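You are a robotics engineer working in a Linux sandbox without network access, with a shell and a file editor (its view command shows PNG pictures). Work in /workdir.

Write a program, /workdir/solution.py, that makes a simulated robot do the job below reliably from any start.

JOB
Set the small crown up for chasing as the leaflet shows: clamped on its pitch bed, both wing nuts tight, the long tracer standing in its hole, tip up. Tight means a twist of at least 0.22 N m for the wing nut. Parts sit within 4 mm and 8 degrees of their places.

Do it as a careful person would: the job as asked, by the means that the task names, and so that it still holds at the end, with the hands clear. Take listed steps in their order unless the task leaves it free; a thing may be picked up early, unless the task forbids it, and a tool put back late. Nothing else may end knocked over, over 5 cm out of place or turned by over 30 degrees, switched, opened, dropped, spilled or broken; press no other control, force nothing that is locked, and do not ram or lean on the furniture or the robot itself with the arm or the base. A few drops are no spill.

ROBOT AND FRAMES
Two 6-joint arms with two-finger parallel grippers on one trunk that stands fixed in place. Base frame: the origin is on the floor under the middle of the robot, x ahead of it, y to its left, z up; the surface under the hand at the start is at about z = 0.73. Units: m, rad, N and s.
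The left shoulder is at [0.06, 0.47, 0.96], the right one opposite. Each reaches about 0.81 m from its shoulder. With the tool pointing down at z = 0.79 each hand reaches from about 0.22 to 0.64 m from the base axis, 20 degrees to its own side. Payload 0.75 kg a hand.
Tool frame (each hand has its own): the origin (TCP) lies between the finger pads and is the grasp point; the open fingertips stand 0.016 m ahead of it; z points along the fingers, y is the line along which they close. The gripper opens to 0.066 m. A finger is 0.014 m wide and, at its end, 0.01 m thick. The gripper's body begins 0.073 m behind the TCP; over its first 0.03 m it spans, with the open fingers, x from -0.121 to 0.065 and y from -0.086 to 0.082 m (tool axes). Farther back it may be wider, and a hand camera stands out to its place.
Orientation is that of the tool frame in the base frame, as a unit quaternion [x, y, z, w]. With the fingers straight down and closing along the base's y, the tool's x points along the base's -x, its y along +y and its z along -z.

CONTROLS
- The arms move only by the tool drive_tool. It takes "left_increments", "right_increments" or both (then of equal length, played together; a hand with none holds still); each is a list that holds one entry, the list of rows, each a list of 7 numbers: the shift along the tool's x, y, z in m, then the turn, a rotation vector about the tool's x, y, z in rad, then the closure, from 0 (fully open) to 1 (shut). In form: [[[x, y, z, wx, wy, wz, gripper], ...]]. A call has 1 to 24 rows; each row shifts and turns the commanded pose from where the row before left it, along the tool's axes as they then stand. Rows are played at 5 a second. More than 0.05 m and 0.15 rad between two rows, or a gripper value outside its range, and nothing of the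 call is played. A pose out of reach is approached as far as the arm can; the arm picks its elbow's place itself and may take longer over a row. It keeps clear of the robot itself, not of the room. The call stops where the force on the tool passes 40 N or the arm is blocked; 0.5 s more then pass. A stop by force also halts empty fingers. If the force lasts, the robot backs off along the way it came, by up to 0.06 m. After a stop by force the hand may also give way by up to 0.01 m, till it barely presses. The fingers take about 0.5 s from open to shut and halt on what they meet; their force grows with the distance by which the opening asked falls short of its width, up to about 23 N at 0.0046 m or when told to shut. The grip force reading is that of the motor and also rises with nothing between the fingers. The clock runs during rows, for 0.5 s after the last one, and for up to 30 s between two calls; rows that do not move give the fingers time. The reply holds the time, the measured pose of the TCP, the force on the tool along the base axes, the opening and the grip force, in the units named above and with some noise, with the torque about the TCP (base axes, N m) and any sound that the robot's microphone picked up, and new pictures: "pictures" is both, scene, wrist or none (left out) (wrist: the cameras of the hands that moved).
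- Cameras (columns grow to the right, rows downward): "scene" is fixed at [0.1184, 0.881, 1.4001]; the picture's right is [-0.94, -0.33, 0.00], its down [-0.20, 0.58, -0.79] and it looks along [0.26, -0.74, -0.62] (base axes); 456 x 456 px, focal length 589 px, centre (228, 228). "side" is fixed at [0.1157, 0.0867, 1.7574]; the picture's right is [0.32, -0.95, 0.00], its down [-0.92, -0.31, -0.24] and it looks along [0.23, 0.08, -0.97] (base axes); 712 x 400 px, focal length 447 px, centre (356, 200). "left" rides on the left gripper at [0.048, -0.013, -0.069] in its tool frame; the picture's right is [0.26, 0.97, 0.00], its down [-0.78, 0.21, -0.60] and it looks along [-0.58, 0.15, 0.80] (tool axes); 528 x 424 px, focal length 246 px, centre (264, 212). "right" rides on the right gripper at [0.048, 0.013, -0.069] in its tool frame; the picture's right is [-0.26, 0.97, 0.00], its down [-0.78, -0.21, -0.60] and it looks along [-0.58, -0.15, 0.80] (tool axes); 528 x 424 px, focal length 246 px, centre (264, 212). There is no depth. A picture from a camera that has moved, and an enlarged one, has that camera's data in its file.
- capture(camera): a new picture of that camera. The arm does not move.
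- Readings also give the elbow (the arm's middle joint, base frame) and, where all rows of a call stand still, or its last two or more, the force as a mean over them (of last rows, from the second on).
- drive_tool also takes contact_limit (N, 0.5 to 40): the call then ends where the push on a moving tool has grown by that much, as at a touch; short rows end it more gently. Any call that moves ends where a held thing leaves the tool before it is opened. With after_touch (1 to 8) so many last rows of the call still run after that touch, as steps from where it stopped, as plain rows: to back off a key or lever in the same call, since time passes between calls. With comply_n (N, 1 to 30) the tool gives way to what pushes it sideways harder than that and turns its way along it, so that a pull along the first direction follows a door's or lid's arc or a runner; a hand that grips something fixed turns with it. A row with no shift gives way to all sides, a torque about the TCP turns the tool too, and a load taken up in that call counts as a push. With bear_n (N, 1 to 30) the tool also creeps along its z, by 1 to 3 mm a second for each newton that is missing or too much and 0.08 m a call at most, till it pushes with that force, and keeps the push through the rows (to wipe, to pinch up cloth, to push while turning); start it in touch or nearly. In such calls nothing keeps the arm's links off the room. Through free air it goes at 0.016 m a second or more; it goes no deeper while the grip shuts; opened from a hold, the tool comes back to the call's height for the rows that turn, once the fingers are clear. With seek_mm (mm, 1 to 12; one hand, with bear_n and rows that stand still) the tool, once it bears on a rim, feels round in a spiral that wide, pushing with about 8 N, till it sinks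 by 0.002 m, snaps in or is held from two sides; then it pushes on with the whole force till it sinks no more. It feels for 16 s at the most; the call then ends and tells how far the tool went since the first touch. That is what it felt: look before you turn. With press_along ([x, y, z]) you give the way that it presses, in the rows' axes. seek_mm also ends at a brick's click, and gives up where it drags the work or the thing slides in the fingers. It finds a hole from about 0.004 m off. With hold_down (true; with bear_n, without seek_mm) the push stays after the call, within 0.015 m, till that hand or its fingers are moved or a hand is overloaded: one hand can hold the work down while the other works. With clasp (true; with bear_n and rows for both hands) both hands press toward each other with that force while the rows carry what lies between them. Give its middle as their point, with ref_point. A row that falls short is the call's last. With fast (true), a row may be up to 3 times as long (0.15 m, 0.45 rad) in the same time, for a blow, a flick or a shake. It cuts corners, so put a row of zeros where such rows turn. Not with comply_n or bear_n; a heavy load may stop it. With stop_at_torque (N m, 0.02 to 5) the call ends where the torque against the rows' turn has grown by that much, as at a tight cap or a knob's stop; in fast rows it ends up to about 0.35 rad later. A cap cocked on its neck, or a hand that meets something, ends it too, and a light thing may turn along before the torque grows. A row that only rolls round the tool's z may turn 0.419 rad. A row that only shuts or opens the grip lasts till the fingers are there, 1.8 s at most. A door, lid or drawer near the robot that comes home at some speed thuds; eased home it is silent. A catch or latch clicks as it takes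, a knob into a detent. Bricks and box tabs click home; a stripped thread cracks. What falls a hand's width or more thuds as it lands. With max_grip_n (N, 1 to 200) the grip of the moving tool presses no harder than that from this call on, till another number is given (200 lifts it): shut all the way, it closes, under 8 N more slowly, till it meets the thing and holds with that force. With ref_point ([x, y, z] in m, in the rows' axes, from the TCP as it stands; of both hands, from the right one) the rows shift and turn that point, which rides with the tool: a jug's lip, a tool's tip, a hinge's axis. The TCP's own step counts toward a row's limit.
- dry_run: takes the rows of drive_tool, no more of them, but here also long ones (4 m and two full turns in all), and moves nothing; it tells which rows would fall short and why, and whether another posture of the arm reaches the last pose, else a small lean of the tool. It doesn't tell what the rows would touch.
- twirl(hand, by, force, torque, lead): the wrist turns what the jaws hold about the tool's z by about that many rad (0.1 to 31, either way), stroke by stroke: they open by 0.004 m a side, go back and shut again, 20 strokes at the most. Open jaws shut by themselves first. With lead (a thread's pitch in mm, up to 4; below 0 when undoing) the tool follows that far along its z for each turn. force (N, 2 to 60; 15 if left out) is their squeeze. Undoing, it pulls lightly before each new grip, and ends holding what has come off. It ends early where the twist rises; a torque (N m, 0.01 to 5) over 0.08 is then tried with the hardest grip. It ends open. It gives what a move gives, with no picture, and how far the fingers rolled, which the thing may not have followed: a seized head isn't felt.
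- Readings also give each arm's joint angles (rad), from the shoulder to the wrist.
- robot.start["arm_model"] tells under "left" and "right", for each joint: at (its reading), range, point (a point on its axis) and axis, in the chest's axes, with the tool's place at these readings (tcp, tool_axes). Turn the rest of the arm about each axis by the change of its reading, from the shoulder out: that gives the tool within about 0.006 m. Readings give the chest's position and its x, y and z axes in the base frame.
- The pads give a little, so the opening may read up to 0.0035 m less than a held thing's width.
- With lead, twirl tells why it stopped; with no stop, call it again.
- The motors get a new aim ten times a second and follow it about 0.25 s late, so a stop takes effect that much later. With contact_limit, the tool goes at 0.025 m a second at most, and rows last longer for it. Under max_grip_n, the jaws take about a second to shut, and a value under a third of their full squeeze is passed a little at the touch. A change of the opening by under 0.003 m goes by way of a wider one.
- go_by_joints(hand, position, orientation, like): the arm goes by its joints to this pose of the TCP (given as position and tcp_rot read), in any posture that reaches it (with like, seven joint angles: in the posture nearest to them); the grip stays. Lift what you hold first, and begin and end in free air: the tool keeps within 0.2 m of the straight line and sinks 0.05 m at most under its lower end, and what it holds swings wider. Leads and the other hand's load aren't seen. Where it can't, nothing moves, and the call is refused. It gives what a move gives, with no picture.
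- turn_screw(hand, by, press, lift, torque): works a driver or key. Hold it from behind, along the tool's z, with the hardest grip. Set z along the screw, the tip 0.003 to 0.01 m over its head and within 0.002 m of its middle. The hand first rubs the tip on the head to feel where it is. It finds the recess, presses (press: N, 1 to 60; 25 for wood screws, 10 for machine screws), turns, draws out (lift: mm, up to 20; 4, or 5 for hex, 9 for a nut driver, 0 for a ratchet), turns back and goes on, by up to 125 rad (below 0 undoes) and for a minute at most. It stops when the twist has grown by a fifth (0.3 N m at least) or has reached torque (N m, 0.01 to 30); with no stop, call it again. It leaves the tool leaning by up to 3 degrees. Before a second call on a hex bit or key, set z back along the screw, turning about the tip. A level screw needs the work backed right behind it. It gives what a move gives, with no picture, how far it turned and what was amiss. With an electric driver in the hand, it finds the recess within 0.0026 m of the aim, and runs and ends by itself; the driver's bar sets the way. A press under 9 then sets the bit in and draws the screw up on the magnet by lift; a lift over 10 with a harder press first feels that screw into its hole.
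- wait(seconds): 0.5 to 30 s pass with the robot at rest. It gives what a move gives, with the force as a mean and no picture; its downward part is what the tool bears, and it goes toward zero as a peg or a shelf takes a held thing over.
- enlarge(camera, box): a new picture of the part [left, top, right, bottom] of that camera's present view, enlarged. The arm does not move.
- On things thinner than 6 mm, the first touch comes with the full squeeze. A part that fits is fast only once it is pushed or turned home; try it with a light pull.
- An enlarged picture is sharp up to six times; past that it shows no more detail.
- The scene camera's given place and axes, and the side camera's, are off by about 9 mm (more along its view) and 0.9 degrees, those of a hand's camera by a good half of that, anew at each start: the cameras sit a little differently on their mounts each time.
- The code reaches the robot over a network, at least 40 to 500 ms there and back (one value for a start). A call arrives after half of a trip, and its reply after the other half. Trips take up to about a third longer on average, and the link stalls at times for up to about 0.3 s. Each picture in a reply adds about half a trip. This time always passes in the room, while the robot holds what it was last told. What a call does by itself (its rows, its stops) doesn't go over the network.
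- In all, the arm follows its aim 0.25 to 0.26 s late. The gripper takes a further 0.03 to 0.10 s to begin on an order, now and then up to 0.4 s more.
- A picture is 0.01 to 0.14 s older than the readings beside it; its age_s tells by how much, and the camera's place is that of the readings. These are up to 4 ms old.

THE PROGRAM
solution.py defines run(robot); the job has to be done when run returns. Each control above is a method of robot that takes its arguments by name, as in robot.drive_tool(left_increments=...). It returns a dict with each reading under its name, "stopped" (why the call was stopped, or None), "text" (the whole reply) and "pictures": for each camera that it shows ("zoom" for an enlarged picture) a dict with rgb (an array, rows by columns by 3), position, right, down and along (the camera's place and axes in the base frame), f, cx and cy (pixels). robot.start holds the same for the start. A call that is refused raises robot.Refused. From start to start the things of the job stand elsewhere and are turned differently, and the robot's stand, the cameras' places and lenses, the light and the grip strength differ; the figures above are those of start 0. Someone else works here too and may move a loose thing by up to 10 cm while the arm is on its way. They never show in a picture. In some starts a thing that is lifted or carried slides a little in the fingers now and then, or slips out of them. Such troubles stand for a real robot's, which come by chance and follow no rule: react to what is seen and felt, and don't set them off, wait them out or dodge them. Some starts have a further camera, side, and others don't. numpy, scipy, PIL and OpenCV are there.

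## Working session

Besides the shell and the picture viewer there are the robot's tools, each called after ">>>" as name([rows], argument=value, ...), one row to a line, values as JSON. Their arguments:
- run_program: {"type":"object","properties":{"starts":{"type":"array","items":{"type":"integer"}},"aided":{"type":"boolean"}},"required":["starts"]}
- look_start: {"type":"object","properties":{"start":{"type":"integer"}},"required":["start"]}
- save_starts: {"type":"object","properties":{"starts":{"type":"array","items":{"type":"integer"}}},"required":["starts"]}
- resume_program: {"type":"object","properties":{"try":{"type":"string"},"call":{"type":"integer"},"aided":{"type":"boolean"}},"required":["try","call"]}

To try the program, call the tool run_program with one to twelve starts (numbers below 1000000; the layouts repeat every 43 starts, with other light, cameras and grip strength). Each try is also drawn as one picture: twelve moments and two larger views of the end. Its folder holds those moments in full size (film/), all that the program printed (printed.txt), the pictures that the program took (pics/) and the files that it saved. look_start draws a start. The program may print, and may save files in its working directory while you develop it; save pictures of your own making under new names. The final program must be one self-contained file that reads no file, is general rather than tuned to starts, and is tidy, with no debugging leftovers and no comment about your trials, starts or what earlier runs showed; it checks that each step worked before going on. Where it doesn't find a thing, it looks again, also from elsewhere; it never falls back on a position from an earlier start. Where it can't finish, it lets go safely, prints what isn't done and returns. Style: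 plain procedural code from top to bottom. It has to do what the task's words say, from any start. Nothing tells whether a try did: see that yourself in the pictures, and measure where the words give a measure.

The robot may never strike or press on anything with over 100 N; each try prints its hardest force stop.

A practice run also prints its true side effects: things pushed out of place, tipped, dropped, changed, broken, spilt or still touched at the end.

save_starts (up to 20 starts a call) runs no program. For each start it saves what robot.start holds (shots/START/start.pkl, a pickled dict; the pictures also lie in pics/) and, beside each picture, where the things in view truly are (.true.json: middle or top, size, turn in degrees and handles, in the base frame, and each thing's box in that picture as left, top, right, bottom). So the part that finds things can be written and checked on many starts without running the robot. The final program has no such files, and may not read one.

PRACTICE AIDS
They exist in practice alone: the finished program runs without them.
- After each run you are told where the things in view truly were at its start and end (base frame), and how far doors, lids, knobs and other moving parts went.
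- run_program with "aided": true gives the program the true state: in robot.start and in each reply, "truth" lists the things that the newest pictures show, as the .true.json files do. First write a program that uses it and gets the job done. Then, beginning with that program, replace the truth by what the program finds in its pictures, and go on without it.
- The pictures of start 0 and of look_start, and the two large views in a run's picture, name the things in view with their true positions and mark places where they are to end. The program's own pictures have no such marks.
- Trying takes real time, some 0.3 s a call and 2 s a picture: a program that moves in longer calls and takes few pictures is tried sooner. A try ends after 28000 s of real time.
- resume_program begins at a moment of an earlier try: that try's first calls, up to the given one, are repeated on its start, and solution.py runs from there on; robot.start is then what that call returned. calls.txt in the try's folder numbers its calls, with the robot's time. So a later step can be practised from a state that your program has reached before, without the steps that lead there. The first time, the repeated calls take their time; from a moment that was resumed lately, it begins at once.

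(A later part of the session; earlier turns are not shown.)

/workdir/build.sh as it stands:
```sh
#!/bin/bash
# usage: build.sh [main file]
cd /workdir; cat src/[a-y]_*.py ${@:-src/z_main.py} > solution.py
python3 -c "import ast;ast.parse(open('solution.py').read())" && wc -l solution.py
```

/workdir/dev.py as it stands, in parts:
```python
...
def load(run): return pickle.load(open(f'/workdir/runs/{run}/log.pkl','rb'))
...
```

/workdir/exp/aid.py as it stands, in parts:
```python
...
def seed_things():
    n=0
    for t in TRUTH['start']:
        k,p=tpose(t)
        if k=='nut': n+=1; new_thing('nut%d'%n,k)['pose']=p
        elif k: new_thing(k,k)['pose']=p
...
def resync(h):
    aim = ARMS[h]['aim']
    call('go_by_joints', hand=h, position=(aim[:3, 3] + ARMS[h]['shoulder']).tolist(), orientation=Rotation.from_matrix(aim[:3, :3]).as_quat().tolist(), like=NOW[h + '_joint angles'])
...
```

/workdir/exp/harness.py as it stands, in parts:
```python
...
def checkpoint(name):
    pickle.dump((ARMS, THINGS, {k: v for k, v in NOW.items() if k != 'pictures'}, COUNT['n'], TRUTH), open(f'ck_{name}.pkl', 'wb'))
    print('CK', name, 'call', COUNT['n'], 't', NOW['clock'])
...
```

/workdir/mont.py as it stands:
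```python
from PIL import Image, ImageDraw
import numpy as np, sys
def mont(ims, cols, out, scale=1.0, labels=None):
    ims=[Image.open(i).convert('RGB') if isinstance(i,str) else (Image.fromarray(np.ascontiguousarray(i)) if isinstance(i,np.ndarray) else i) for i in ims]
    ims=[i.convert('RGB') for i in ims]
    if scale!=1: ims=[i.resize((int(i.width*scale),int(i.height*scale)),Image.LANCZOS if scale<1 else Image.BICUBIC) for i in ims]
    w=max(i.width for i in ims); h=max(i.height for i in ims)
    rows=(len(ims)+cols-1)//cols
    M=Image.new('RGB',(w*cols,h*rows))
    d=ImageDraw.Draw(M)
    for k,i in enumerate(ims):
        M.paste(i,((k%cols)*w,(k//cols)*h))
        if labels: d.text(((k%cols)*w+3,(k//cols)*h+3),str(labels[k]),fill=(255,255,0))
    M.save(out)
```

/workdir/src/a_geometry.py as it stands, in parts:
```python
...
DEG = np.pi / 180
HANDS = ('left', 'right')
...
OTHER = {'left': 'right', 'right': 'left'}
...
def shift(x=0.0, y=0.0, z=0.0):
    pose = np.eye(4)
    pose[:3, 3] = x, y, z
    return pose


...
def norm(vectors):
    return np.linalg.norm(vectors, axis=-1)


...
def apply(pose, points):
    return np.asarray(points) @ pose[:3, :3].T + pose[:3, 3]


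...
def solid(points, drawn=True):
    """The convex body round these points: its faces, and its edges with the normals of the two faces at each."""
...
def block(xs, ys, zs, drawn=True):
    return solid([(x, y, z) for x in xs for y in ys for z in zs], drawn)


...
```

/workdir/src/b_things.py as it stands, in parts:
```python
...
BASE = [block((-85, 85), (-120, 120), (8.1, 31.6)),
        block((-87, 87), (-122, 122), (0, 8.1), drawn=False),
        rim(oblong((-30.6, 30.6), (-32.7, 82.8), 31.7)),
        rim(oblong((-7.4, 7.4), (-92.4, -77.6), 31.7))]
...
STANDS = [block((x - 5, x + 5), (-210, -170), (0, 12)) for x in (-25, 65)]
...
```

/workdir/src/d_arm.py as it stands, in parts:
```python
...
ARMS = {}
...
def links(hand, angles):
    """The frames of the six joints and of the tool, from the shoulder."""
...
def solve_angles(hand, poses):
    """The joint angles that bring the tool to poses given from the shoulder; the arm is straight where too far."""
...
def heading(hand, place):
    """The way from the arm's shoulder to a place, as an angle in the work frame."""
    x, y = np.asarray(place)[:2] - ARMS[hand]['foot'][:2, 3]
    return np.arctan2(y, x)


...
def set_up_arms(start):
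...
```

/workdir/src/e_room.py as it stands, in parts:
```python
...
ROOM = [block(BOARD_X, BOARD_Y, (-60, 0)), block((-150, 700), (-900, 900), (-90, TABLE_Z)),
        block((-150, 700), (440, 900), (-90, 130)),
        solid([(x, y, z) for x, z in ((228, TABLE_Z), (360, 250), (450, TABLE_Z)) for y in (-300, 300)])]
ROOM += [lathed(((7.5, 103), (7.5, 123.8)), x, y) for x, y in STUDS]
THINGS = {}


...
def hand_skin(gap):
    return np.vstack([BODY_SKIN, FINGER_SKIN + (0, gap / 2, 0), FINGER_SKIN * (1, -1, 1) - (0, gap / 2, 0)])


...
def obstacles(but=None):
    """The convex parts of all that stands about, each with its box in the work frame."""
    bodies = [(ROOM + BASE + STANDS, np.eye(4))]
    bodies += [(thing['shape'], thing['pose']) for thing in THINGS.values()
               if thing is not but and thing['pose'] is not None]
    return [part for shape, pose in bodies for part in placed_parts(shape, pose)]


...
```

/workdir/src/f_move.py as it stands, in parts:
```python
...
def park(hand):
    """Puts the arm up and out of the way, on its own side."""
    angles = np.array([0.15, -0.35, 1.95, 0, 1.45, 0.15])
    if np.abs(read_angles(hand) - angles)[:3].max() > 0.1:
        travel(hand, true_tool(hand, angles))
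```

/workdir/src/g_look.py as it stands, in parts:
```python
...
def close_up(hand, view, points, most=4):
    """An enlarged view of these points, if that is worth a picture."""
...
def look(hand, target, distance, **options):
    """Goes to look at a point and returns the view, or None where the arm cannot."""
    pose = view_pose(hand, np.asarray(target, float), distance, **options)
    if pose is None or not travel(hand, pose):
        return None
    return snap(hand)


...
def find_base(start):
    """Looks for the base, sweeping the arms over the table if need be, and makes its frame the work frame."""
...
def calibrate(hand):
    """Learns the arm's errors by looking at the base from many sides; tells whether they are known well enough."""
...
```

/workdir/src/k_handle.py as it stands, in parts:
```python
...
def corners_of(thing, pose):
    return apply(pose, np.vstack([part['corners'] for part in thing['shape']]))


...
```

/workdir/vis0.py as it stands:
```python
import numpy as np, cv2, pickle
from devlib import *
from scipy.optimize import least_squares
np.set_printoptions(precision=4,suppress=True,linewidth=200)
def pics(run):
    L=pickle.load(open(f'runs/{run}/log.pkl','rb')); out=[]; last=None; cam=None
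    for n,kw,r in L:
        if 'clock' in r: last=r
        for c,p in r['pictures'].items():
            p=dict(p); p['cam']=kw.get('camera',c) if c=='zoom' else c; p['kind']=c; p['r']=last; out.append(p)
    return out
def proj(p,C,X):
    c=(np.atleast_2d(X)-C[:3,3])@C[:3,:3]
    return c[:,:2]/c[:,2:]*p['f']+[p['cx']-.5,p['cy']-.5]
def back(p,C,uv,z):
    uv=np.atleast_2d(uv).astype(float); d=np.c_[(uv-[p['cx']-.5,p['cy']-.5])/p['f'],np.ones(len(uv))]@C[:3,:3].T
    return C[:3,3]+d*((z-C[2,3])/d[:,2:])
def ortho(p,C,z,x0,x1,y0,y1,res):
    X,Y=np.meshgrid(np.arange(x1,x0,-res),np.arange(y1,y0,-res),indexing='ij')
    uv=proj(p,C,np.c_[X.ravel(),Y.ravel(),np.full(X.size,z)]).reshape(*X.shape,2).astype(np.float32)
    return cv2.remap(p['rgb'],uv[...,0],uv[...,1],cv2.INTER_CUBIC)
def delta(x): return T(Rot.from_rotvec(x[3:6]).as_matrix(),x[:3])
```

```bash
cd /workdir && cat > an35.py <<'EOF'
from dev import *
import re
out=pickle.load(open('runs/028_start0/dry.pkl','rb'))
sh=np.array([.06,-.47,.96])
for y,z,lean,az,roll,poses,text in out:
    m=re.search(r"row (\d+): (.*?); short by ([\d.]+) m",text)
    if not m: print(y,z,lean,az,roll,text[:100]); continue
    k=int(m[1]); x=.36-.02*(k-1)+float(m[3])
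    P=poses[k-1].copy(); P[0,3]=x-.06
    q=solve_angles('right',P); fr=links('right',q)
    pts=apply(P,hand_skin(.066))+sh; i=pts[:,0].argmin()
    wr=fr[4][:3,3]+sh
    print(y,z,lean,az,roll,'x %.3f'%x,m[2][-14:],'minx',pts[i].round(3),hand_skin(.066)[i].round(3),'wrist',wr.round(3))
EOF
python3 an35.py
```

```text
-0.38 0.77 0 0 0 x 0.205 e robot's body minx [ 0.14  -0.406  0.862] [ 0.065 -0.026 -0.092] wrist [ 0.205 -0.38   0.97 ]
-0.38 0.77 0 0 90 x 0.238 e robot's body minx [ 0.152 -0.365  0.867] [-0.015  0.086 -0.097] wrist [ 0.238 -0.38   0.97 ]
-0.38 0.77 0 0 180 x 0.264 e robot's body minx [ 0.143 -0.348  0.92 ] [-0.121 -0.032 -0.15 ] wrist [ 0.264 -0.38   0.97 ]
-0.38 0.77 0 0 -90 x 0.245 e robot's body minx [ 0.159 -0.405  0.875] [-0.025 -0.086 -0.105] wrist [ 0.245 -0.38   0.97 ]
-0.38 0.77 40 0 90 x 0.316 e robot's body minx [ 0.138 -0.345  0.927] [-0.035  0.035 -0.235] wrist [ 0.187 -0.38   0.923]
-0.38 0.77 40 0 180 x 0.350 e robot's body minx [ 0.161 -0.361  0.807] [-0.121 -0.019 -0.15 ] wrist [ 0.221 -0.38   0.923]
-0.38 0.77 40 0 -90 x 0.454  the shoulder) minx [ 0.276 -0.415  0.927] [-0.035 -0.035 -0.235] wrist [ 0.325 -0.38   0.923]
-0.38 0.77 40 -50 0 x 0.293 e robot's body minx [ 0.152 -0.266  0.927] [ 0.035 -0.035 -0.235] wrist [ 0.21  -0.282  0.923]
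-0.38 0.77 40 -50 90 x 0.285 e robot's body minx [ 0.144 -0.266  0.927] [ 0.035  0.035 -0.235] wrist [ 0.202 -0.282  0.923]
-0.38 0.77 40 -50 180 x 0.298 e robot's body minx [ 0.152 -0.256  0.807] [-0.121  0.032 -0.15 ] wrist [ 0.215 -0.282  0.923]
-0.38 0.77 40 -50 -90 x 0.483  the shoulder) minx [ 0.313 -0.365  0.864] [-0.121 -0.032 -0.15 ] wrist [ 0.4   -0.282  0.923]
-0.38 0.77 40 50 0 x 0.311  the shoulder) minx [ 0.17  -0.494  0.927] [ 0.035  0.035 -0.235] wrist [ 0.228 -0.478  0.923]
-0.38 0.77 40 50 90 x 0.467 m this posture minx [ 0.297 -0.395  0.864] [-0.121  0.032 -0.15 ] wrist [ 0.384 -0.478  0.923]
-0.38 0.77 40 50 180 x 0.298 e robot's body minx [ 0.152 -0.504  0.807] [-0.121 -0.032 -0.15 ] wrist [ 0.215 -0.478  0.923]
-0.38 0.77 40 50 -90 x 0.285 e robot's body minx [ 0.144 -0.494  0.927] [ 0.035 -0.035 -0.235] wrist [ 0.202 -0.478  0.923]
-0.38 0.77 40 100 0 x 0.249 e robot's body minx [ 0.169 -0.422  0.841] [-0.025  0.086 -0.072] wrist [ 0.271 -0.507  0.923]
-0.38 0.77 40 100 90 x 0.277 e robot's body minx [ 0.163 -0.433  0.858] [-0.121 -0.032 -0.088] wrist [ 0.299 -0.507  0.923]
-0.38 0.77 40 100 180 x 0.254 e robot's body minx [ 0.174 -0.422  0.841] [ 0.025 -0.086 -0.072] wrist [ 0.276 -0.507  0.923]
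-0.38 0.77 40 100 -90 x 0.229 e robot's body minx [ 0.169 -0.413  0.837] [ 0.065  0.026 -0.066] wrist [ 0.251 -0.507  0.923]
-0.38 0.88 0 0 0 x 0.173 e robot's body minx [ 0.108 -0.406  0.972] [ 0.065 -0.026 -0.092] wrist [ 0.173 -0.38   1.08 ]
-0.38 0.88 0 0 90 x 0.184 e robot's body minx [ 0.098 -0.365  0.977] [-0.015  0.086 -0.097] wrist [ 0.184 -0.38   1.08 ]
-0.38 0.88 0 0 180 x 0.173 e robot's body minx [ 0.052 -0.348  1.018] [-0.121 -0.032 -0.138] wrist [ 0.173 -0.38   1.08 ]
-0.38 0.88 0 0 -90 x 0.186 e robot's body minx [ 0.1   -0.395  0.977] [-0.015 -0.086 -0.097] wrist [ 0.186 -0.38   1.08 ]
-0.38 0.88 40 0 0 x 0.226 e robot's body minx [ 0.048 -0.415  1.037] [ 0.035 -0.035 -0.235] wrist [ 0.097 -0.38   1.033]
-0.38 0.88 40 0 90 x 0.254 e robot's body minx [ 0.076 -0.345  1.037] [-0.035  0.035 -0.235] wrist [ 0.125 -0.38   1.033]
-0.38 0.88 40 0 180 x 0.301 e robot's body minx [ 0.112 -0.361  0.917] [-0.121 -0.019 -0.15 ] wrist [ 0.172 -0.38   1.033]
-0.38 0.88 40 0 -90 x 0.374  the shoulder) minx [ 0.196 -0.415  1.037] [-0.035 -0.035 -0.235] wrist [ 0.245 -0.38   1.033]
-0.38 0.88 40 -50 0 x 0.203 e robot's body minx [ 0.062 -0.266  1.037] [ 0.035 -0.035 -0.235] wrist [ 0.12  -0.282  1.033]
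-0.38 0.88 40 -50 90 x 0.135 e robot's body minx [-0.006 -0.266  1.037] [ 0.035  0.035 -0.235] wrist [ 0.052 -0.282  1.033]
-0.38 0.88 40 -50 180 x 0.205 e robot's body minx [ 0.059 -0.256  0.917] [-0.121  0.032 -0.15 ] wrist [ 0.122 -0.282  1.033]
-0.38 0.88 40 -50 -90 x 0.440  the shoulder) minx [ 0.27  -0.365  0.974] [-0.121 -0.032 -0.15 ] wrist [ 0.357 -0.282  1.033]
-0.38 0.88 40 50 0 x 0.229 e robot's body minx [ 0.088 -0.494  1.037] [ 0.035  0.035 -0.235] wrist [ 0.146 -0.478  1.033]
-0.38 0.88 40 50 90 x 0.386  the shoulder) minx [ 0.216 -0.395  0.974] [-0.121  0.032 -0.15 ] wrist [ 0.303 -0.478  1.033]
-0.38 0.88 40 50 180 x 0.281 e robot's body minx [ 0.135 -0.504  0.917] [-0.121 -0.032 -0.15 ] wrist [ 0.198 -0.478  1.033]
-0.38 0.88 40 50 -90 x 0.251 e robot's body minx [ 0.11  -0.494  1.037] [ 0.035 -0.035 -0.235] wrist [ 0.168 -0.478  1.033]
-0.38 0.88 40 100 0 x 0.206 e robot's body minx [ 0.126 -0.422  0.951] [-0.025  0.086 -0.072] wrist [ 0.228 -0.507  1.033]
-0.38 0.88 40 100 90 x 0.218 e robot's body minx [ 0.104 -0.433  0.968] [-0.121 -0.032 -0.088] wrist [ 0.24  -0.507  1.033]
-0.38 0.88 40 100 180 x 0.210 e robot's body minx [ 0.13  -0.422  0.951] [ 0.025 -0.086 -0.072] wrist [ 0.232 -0.507  1.033]
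-0.38 0.88 40 100 -90 x 0.179 e robot's body minx [ 0.119 -0.413  0.947] [ 0.065  0.026 -0.066] wrist [ 0.201 -0.507  1.033]
-0.25 0.77 0 0 0 x 0.204 e robot's body minx [ 0.139 -0.276  0.862] [ 0.065 -0.026 -0.092] wrist [ 0.204 -0.25   0.97 ]
-0.25 0.77 0 0 90 x 0.238 e robot's body minx [ 0.152 -0.235  0.867] [-0.015  0.086 -0.097] wrist [ 0.238 -0.25   0.97 ]
-0.25 0.77 0 0 180 x 0.205 e robot's body minx [ 0.084 -0.218  0.908] [-0.121 -0.032 -0.138] wrist [ 0.205 -0.25   0.97 ]
-0.25 0.77 0 0 -90 x 0.245 e robot's body minx [ 0.159 -0.275  0.875] [-0.025 -0.086 -0.105] wrist [ 0.245 -0.25   0.97 ]
-0.25 0.77 40 0 0 x 0.281 e robot's body minx [ 0.103 -0.285  0.927] [ 0.035 -0.035 -0.235] wrist [ 0.152 -0.25   0.923]
-0.25 0.77 40 0 90 x 0.316 e robot's body minx [ 0.138 -0.215  0.927] [-0.035  0.035 -0.235] wrist [ 0.187 -0.25   0.923]
-0.25 0.77 40 0 180 x 0.350 e robot's body minx [ 0.161 -0.231  0.807] [-0.121 -0.019 -0.15 ] wrist [ 0.221 -0.25   0.923]
-0.25 0.77 40 0 -90 x 0.425  the shoulder) minx [ 0.247 -0.285  0.927] [-0.035 -0.035 -0.235] wrist [ 0.296 -0.25   0.923]
-0.25 0.77 40 -50 0 x 0.293 e robot's body minx [ 0.152 -0.136  0.927] [ 0.035 -0.035 -0.235] wrist [ 0.21  -0.152  0.923]
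-0.25 0.77 40 -50 90 x 0.285 e robot's body minx [ 0.144 -0.136  0.927] [ 0.035  0.035 -0.235] wrist [ 0.202 -0.152  0.923]
-0.25 0.77 40 -50 180 x 0.298 e robot's body minx [ 0.152 -0.126  0.807] [-0.121  0.032 -0.15 ] wrist [ 0.215 -0.152  0.923]
-0.25 0.77 40 -50 -90 x 0.454  the shoulder) minx [ 0.284 -0.235  0.864] [-0.121 -0.032 -0.15 ] wrist [ 0.371 -0.152  0.923]
-0.25 0.77 40 50 90 x 0.400  the shoulder) minx [ 0.23  -0.265  0.864] [-0.121  0.032 -0.15 ] wrist [ 0.317 -0.348  0.923]
-0.25 0.77 40 50 180 x 0.298 e robot's body minx [ 0.152 -0.374  0.807] [-0.121 -0.032 -0.15 ] wrist [ 0.215 -0.348  0.923]
-0.25 0.77 40 50 -90 x 0.285 e robot's body minx [ 0.144 -0.364  0.927] [ 0.035 -0.035 -0.235] wrist [ 0.202 -0.348  0.923]
-0.25 0.77 40 100 0 x 0.249 e robot's body minx [ 0.169 -0.292  0.841] [-0.025  0.086 -0.072] wrist [ 0.271 -0.377  0.923]
-0.25 0.77 40 100 90 x 0.275 e robot's body minx [ 0.161 -0.303  0.858] [-0.121 -0.032 -0.088] wrist [ 0.297 -0.377  0.923]
-0.25 0.77 40 100 180 x 0.254 e robot's body minx [ 0.174 -0.292  0.841] [ 0.025 -0.086 -0.072] wrist [ 0.276 -0.377  0.923]
-0.25 0.77 40 100 -90 x 0.230 e robot's body minx [ 0.17  -0.283  0.837] [ 0.065  0.026 -0.066] wrist [ 0.252 -0.377  0.923]
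-0.25 0.88 0 0 0 every row is in reach
-0.25 0.88 0 0 90 every row is in reach
-0.25 0.88 0 0 180 every row is in reach
-0.25 0.88 0 0 -90 every row is in reach
-0.25 0.88 40 0 0 every row is in reach
-0.25 0.88 40 0 90 every row is in reach
-0.25 0.88 40 0 180 every row is in reach
-0.25 0.88 40 0 -90 x 0.380  the shoulder) minx [ 0.202 -0.285  1.037] [-0.035 -0.035 -0.235] wrist [ 0.251 -0.25   1.033]
-0.25 0.88 40 -50 0 every row is in reach
-0.25 0.88 40 -50 90 every row is in reach
-0.25 0.88 40 -50 180 every row is in reach
-0.25 0.88 40 -50 -90 x 0.416  the shoulder) minx [ 0.246 -0.235  0.974] [-0.121 -0.032 -0.15 ] wrist [ 0.333 -0.152  1.033]
-0.25 0.88 40 100 0 every row is in reach
-0.25 0.88 40 100 90 every row is in reach
-0.25 0.88 40 100 180 x 0.143 e robot's body minx [ 0.063 -0.292  0.951] [ 0.025 -0.086 -0.072] wrist [ 0.165 -0.377  1.033]
-0.25 0.88 40 100 -90 every row is in reach
-0.12 0.77 0 0 0 x 0.205 e robot's body minx [ 0.14  -0.146  0.862] [ 0.065 -0.026 -0.092] wrist [ 0.205 -0.12   0.97 ]
-0.12 0.77 0 0 90 x 0.238 e robot's body minx [ 0.152 -0.105  0.867] [-0.015  0.086 -0.097] wrist [ 0.238 -0.12   0.97 ]
-0.12 0.77 0 0 180 x 0.205 e robot's body minx [ 0.084 -0.088  0.908] [-0.121 -0.032 -0.138] wrist [ 0.205 -0.12   0.97 ]
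-0.12 0.77 0 0 -90 x 0.245 e robot's body minx [ 0.159 -0.145  0.875] [-0.025 -0.086 -0.105] wrist [ 0.245 -0.12   0.97 ]
-0.12 0.77 40 0 0 x 0.281 e robot's body minx [ 0.103 -0.155  0.927] [ 0.035 -0.035 -0.235] wrist [ 0.152 -0.12   0.923]
-0.12 0.77 40 0 90 x 0.315 e robot's body minx [ 0.137 -0.085  0.927] [-0.035  0.035 -0.235] wrist [ 0.186 -0.12   0.923]
-0.12 0.77 40 0 180 x 0.350 e robot's body minx [ 0.161 -0.101  0.807] [-0.121 -0.019 -0.15 ] wrist [ 0.221 -0.12   0.923]
-0.12 0.77 40 0 -90 x 0.406  the shoulder) minx [ 0.228 -0.155  0.927] [-0.035 -0.035 -0.235] wrist [ 0.277 -0.12   0.923]
-0.12 0.77 40 -50 0 x 0.294 e robot's body minx [ 0.153 -0.006  0.927] [ 0.035 -0.035 -0.235] wrist [ 0.211 -0.022  0.923]
-0.12 0.77 40 -50 90 x 0.285 e robot's body minx [ 0.144 -0.006  0.927] [ 0.035  0.035 -0.235] wrist [ 0.202 -0.022  0.923]
-0.12 0.77 40 -50 180 x 0.298 e robot's body minx [0.152 0.004 0.807] [-0.121  0.032 -0.15 ] wrist [ 0.215 -0.022  0.923]
-0.12 0.77 40 -50 -90 x 0.435  the shoulder) minx [ 0.265 -0.105  0.864] [-0.121 -0.032 -0.15 ] wrist [ 0.352 -0.022  0.923]
-0.12 0.77 40 100 0 x 0.249 e robot's body minx [ 0.169 -0.162  0.841] [-0.025  0.086 -0.072] wrist [ 0.271 -0.247  0.923]
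-0.12 0.77 40 100 90 x 0.275 e robot's body minx [ 0.161 -0.173  0.858] [-0.121 -0.032 -0.088] wrist [ 0.297 -0.247  0.923]
-0.12 0.77 40 100 180 x 0.254 e robot's body minx [ 0.174 -0.162  0.841] [ 0.025 -0.086 -0.072] wrist [ 0.276 -0.247  0.923]
-0.12 0.77 40 100 -90 x 0.230 e robot's body minx [ 0.17  -0.153  0.837] [ 0.065  0.026 -0.066] wrist [ 0.252 -0.247  0.923]
-0.12 0.88 0 0 0 every row is in reach
-0.12 0.88 0 0 90 every row is in reach
-0.12 0.88 0 0 180 every row is in reach
-0.12 0.88 0 0 -90 every row is in reach
-0.12 0.88 40 0 0 every row is in reach
-0.12 0.88 40 0 90 every row is in reach
-0.12 0.88 40 0 180 every row is in reach
-0.12 0.88 40 -50 0 every row is in reach
-0.12 0.88 40 -50 90 every row is in reach
-0.12 0.88 40 -50 180 every row is in reach
-0.12 0.88 40 -50 -90 x 0.396  the shoulder) minx [ 0.226 -0.105  0.974] [-0.121 -0.032 -0.15 ] wrist [ 0.313 -0.022  1.033]
-0.12 0.88 40 100 0 every row is in reach
-0.12 0.88 40 100 180 every row is in reach
-0.12 0.88 40 100 -90 every row is in reach
0 0.77 0 0 0 x 0.204 e robot's body minx [ 0.139 -0.026  0.862] [ 0.065 -0.026 -0.092] wrist [0.204 0.    0.97 ]
0 0.77 0 0 90 x 0.238 e robot's body minx [0.152 0.015 0.867] [-0.015  0.086 -0.097] wrist [ 0.238 -0.     0.97 ]
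0 0.77 0 0 180 x 0.205 e robot's body minx [0.084 0.032 0.908] [-0.121 -0.032 -0.138] wrist [0.205 0.    0.97 ]
0 0.77 0 0 -90 x 0.245 e robot's body minx [ 0.159 -0.025  0.875] [-0.025 -0.086 -0.105] wrist [0.245 0.    0.97 ]
0 0.77 40 0 0 x 0.281 e robot's body minx [ 0.103 -0.035  0.927] [ 0.035 -0.035 -0.235] wrist [0.152 0.    0.923]
0 0.77 40 0 90 x 0.315 e robot's body minx [0.137 0.035 0.927] [-0.035  0.035 -0.235] wrist [ 0.186 -0.     0.923]
0 0.77 40 0 180 x 0.350 e robot's body minx [0.161 0.019 0.807] [-0.121 -0.019 -0.15 ] wrist [ 0.221 -0.     0.923]
0 0.77 40 0 -90 x 0.394  the shoulder) minx [ 0.216 -0.035  0.927] [-0.035 -0.035 -0.235] wrist [0.265 0.    0.923]
0 0.77 40 100 0 x 0.249 e robot's body minx [ 0.169 -0.042  0.841] [-0.025  0.086 -0.072] wrist [ 0.271 -0.127  0.923]
0 0.77 40 100 180 x 0.254 e robot's body minx [ 0.174 -0.042  0.841] [ 0.025 -0.086 -0.072] wrist [ 0.276 -0.127  0.923]
0 0.77 40 100 -90 x 0.230 e robot's body minx [ 0.17  -0.033  0.837] [ 0.065  0.026 -0.066] wrist [ 0.252 -0.127  0.923]
0 0.88 0 0 0 every row is in reach
0 0.88 0 0 90 every row is in reach
0 0.88 0 0 180 every row is in reach
0 0.88 0 0 -90 every row is in reach
0 0.88 40 0 0 every row is in reach
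0 0.88 40 0 90 every row is in reach
0 0.88 40 0 180 every row is in reach
0 0.88 40 50 0 every row is in reach
0 0.88 40 50 90 every row is in reach
0 0.88 40 50 180 x 0.373  the shoulder) minx [ 0.227 -0.124  0.917] [-0.121 -0.032 -0.15 ] wrist [ 0.29  -0.098  1.033]
0 0.88 40 50 -90 x 0.131  the shoulder) minx [-0.01  -0.114  1.037] [ 0.035 -0.035 -0.235] wrist [ 0.048 -0.098  1.033]
0 0.88 40 100 0 every row is in reach
0 0.88 40 100 180 every row is in reach
0 0.88 40 100 -90 every row is in reach
0.08 0.77 40 0 0 x 0.281 e robot's body minx [0.103 0.045 0.927] [ 0.035 -0.035 -0.235] wrist [0.152 0.08  0.923]
0.08 0.77 40 0 90 x 0.315 e robot's body minx [0.137 0.115 0.927] [-0.035  0.035 -0.235] wrist [0.186 0.08  0.923]
0.08 0.77 40 0 180 x 0.350 e robot's body minx [0.161 0.099 0.807] [-0.121 -0.019 -0.15 ] wrist [0.221 0.08  0.923]
0.08 0.77 40 50 0 x 0.291 e robot's body minx [ 0.15  -0.034  0.927] [ 0.035  0.035 -0.235] wrist [ 0.208 -0.018  0.923]
0.08 0.77 40 50 90 x 0.312 e robot's body minx [0.142 0.065 0.864] [-0.121  0.032 -0.15 ] wrist [ 0.229 -0.018  0.923]
0.08 0.77 40 50 180 x 0.396  the shoulder) minx [ 0.25  -0.044  0.807] [-0.121 -0.032 -0.15 ] wrist [ 0.313 -0.018  0.923]
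0.08 0.77 40 50 -90 x 0.285 e robot's body minx [ 0.144 -0.034  0.927] [ 0.035 -0.035 -0.235] wrist [ 0.202 -0.018  0.923]
0.08 0.77 40 100 0 x 0.249 e robot's body minx [0.169 0.038 0.841] [-0.025  0.086 -0.072] wrist [ 0.271 -0.047  0.923]
0.08 0.77 40 100 180 x 0.254 e robot's body minx [0.174 0.038 0.841] [ 0.025 -0.086 -0.072] wrist [ 0.276 -0.047  0.923]
0.08 0.77 40 100 -90 x 0.230 e robot's body minx [0.17  0.047 0.837] [ 0.065  0.026 -0.066] wrist [ 0.252 -0.047  0.923]
0.08 0.88 40 0 0 every row is in reach
0.08 0.88 40 0 90 every row is in reach
0.08 0.88 40 0 180 every row is in reach
0.08 0.88 40 50 0 every row is in reach
0.08 0.88 40 50 90 every row is in reach
0.08 0.88 40 50 180 x 0.385  the shoulder) minx [ 0.239 -0.044  0.917] [-0.121 -0.032 -0.15 ] wrist [ 0.302 -0.018  1.033]
0.08 0.88 40 50 -90 every row is in reach
0.08 0.88 40 100 0 every row is in reach
0.08 0.88 40 100 90 x 0.393  the shoulder) minx [0.279 0.027 0.968] [-0.121 -0.032 -0.088] wrist [ 0.415 -0.047  1.033]
0.08 0.88 40 100 180 every row is in reach
0.08 0.88 40 100 -90 every row is in reach
```

```bash
cd /workdir && python3 - <<'EOF'
s=open('src/e_room.py').read()
s=s.replace("""THINGS = {}
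""","""TRUNK = [solid([(x, y, z) for x, z in ((0, 600), (170, 600), (170, 865), (150, 930), (100, 960), (0, 960))
                for y in (-700, 700)])]
TRUNK += [block((0, 135), (y - 100, y + 100), (900, 1050)) for y in (-470, 470)]
THINGS = {}
""")
s=s.replace("""    bodies = [(ROOM + BASE + STANDS, np.eye(4))]
""","""    bodies = [(ROOM + BASE + STANDS, np.eye(4)), (TRUNK, ARMS['left']['foot'] @ shift(*-ARMS['left']['shoulder']))]
""")
open('src/e_room.py','w').write(s)
EOF
cat > exp/e16.py <<'EOF'
def main(robot):
    set_up_arms(robot.start)
    for h in HANDS: resync(h)
    print('base', find_base(robot.start))
    tags = {}
    for h in HANDS:
        print(h, calibrate(h), len(ARMS[h]['sightings']), (ARMS[h]['errors'] * 1e3).round())
    seed_things()
    for h, y in (('right', -.25), ('left', .25)):
        park(OTHER[h])
        for x, r in ((.0, -50), (.12, 50)):
            v = look(h, (x, y, 0), .33, roll=heading(h, (x, y)) + r * DEG, above=.05)
            if v is not None: VIEWS[-1]['tag'] = 'survey'
            else: print('no view', h, x, y)
    for name in ('bed', 'crown', 'bar', 'nut1', 'nut2', 'tracer'):
        if name not in THINGS: print('unseen', name); continue
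        t = THINGS[name]; p = t['pose'][:3, 3]
        h = min(HANDS, key=lambda h: norm(p - ARMS[h]['foot'][:3, 3]))
        park(OTHER[h])
        v = look(h, p, .2 if name in ('bar', 'bed', 'crown') else .16)
        if v is None: print('no view', name); continue
        VIEWS[-1]['tag'] = name
        z = close_up(h, v, corners_of(t, t['pose']))
        if z is not v: VIEWS[-1]['tag'] = name + ' zoom'
    print([(t['name'], t['centre']) for t in TRUTH['last'] for u in TRUTH['start'] if u['name'] == t['name'] != 'wing nut' and norm(np.array(t['centre']) - u['centre']) > .005])
    checkpoint('seen')
EOF
./build.sh exp/harness.py exp/aid.py exp/e16.py
```

```text
1233 solution.py
```

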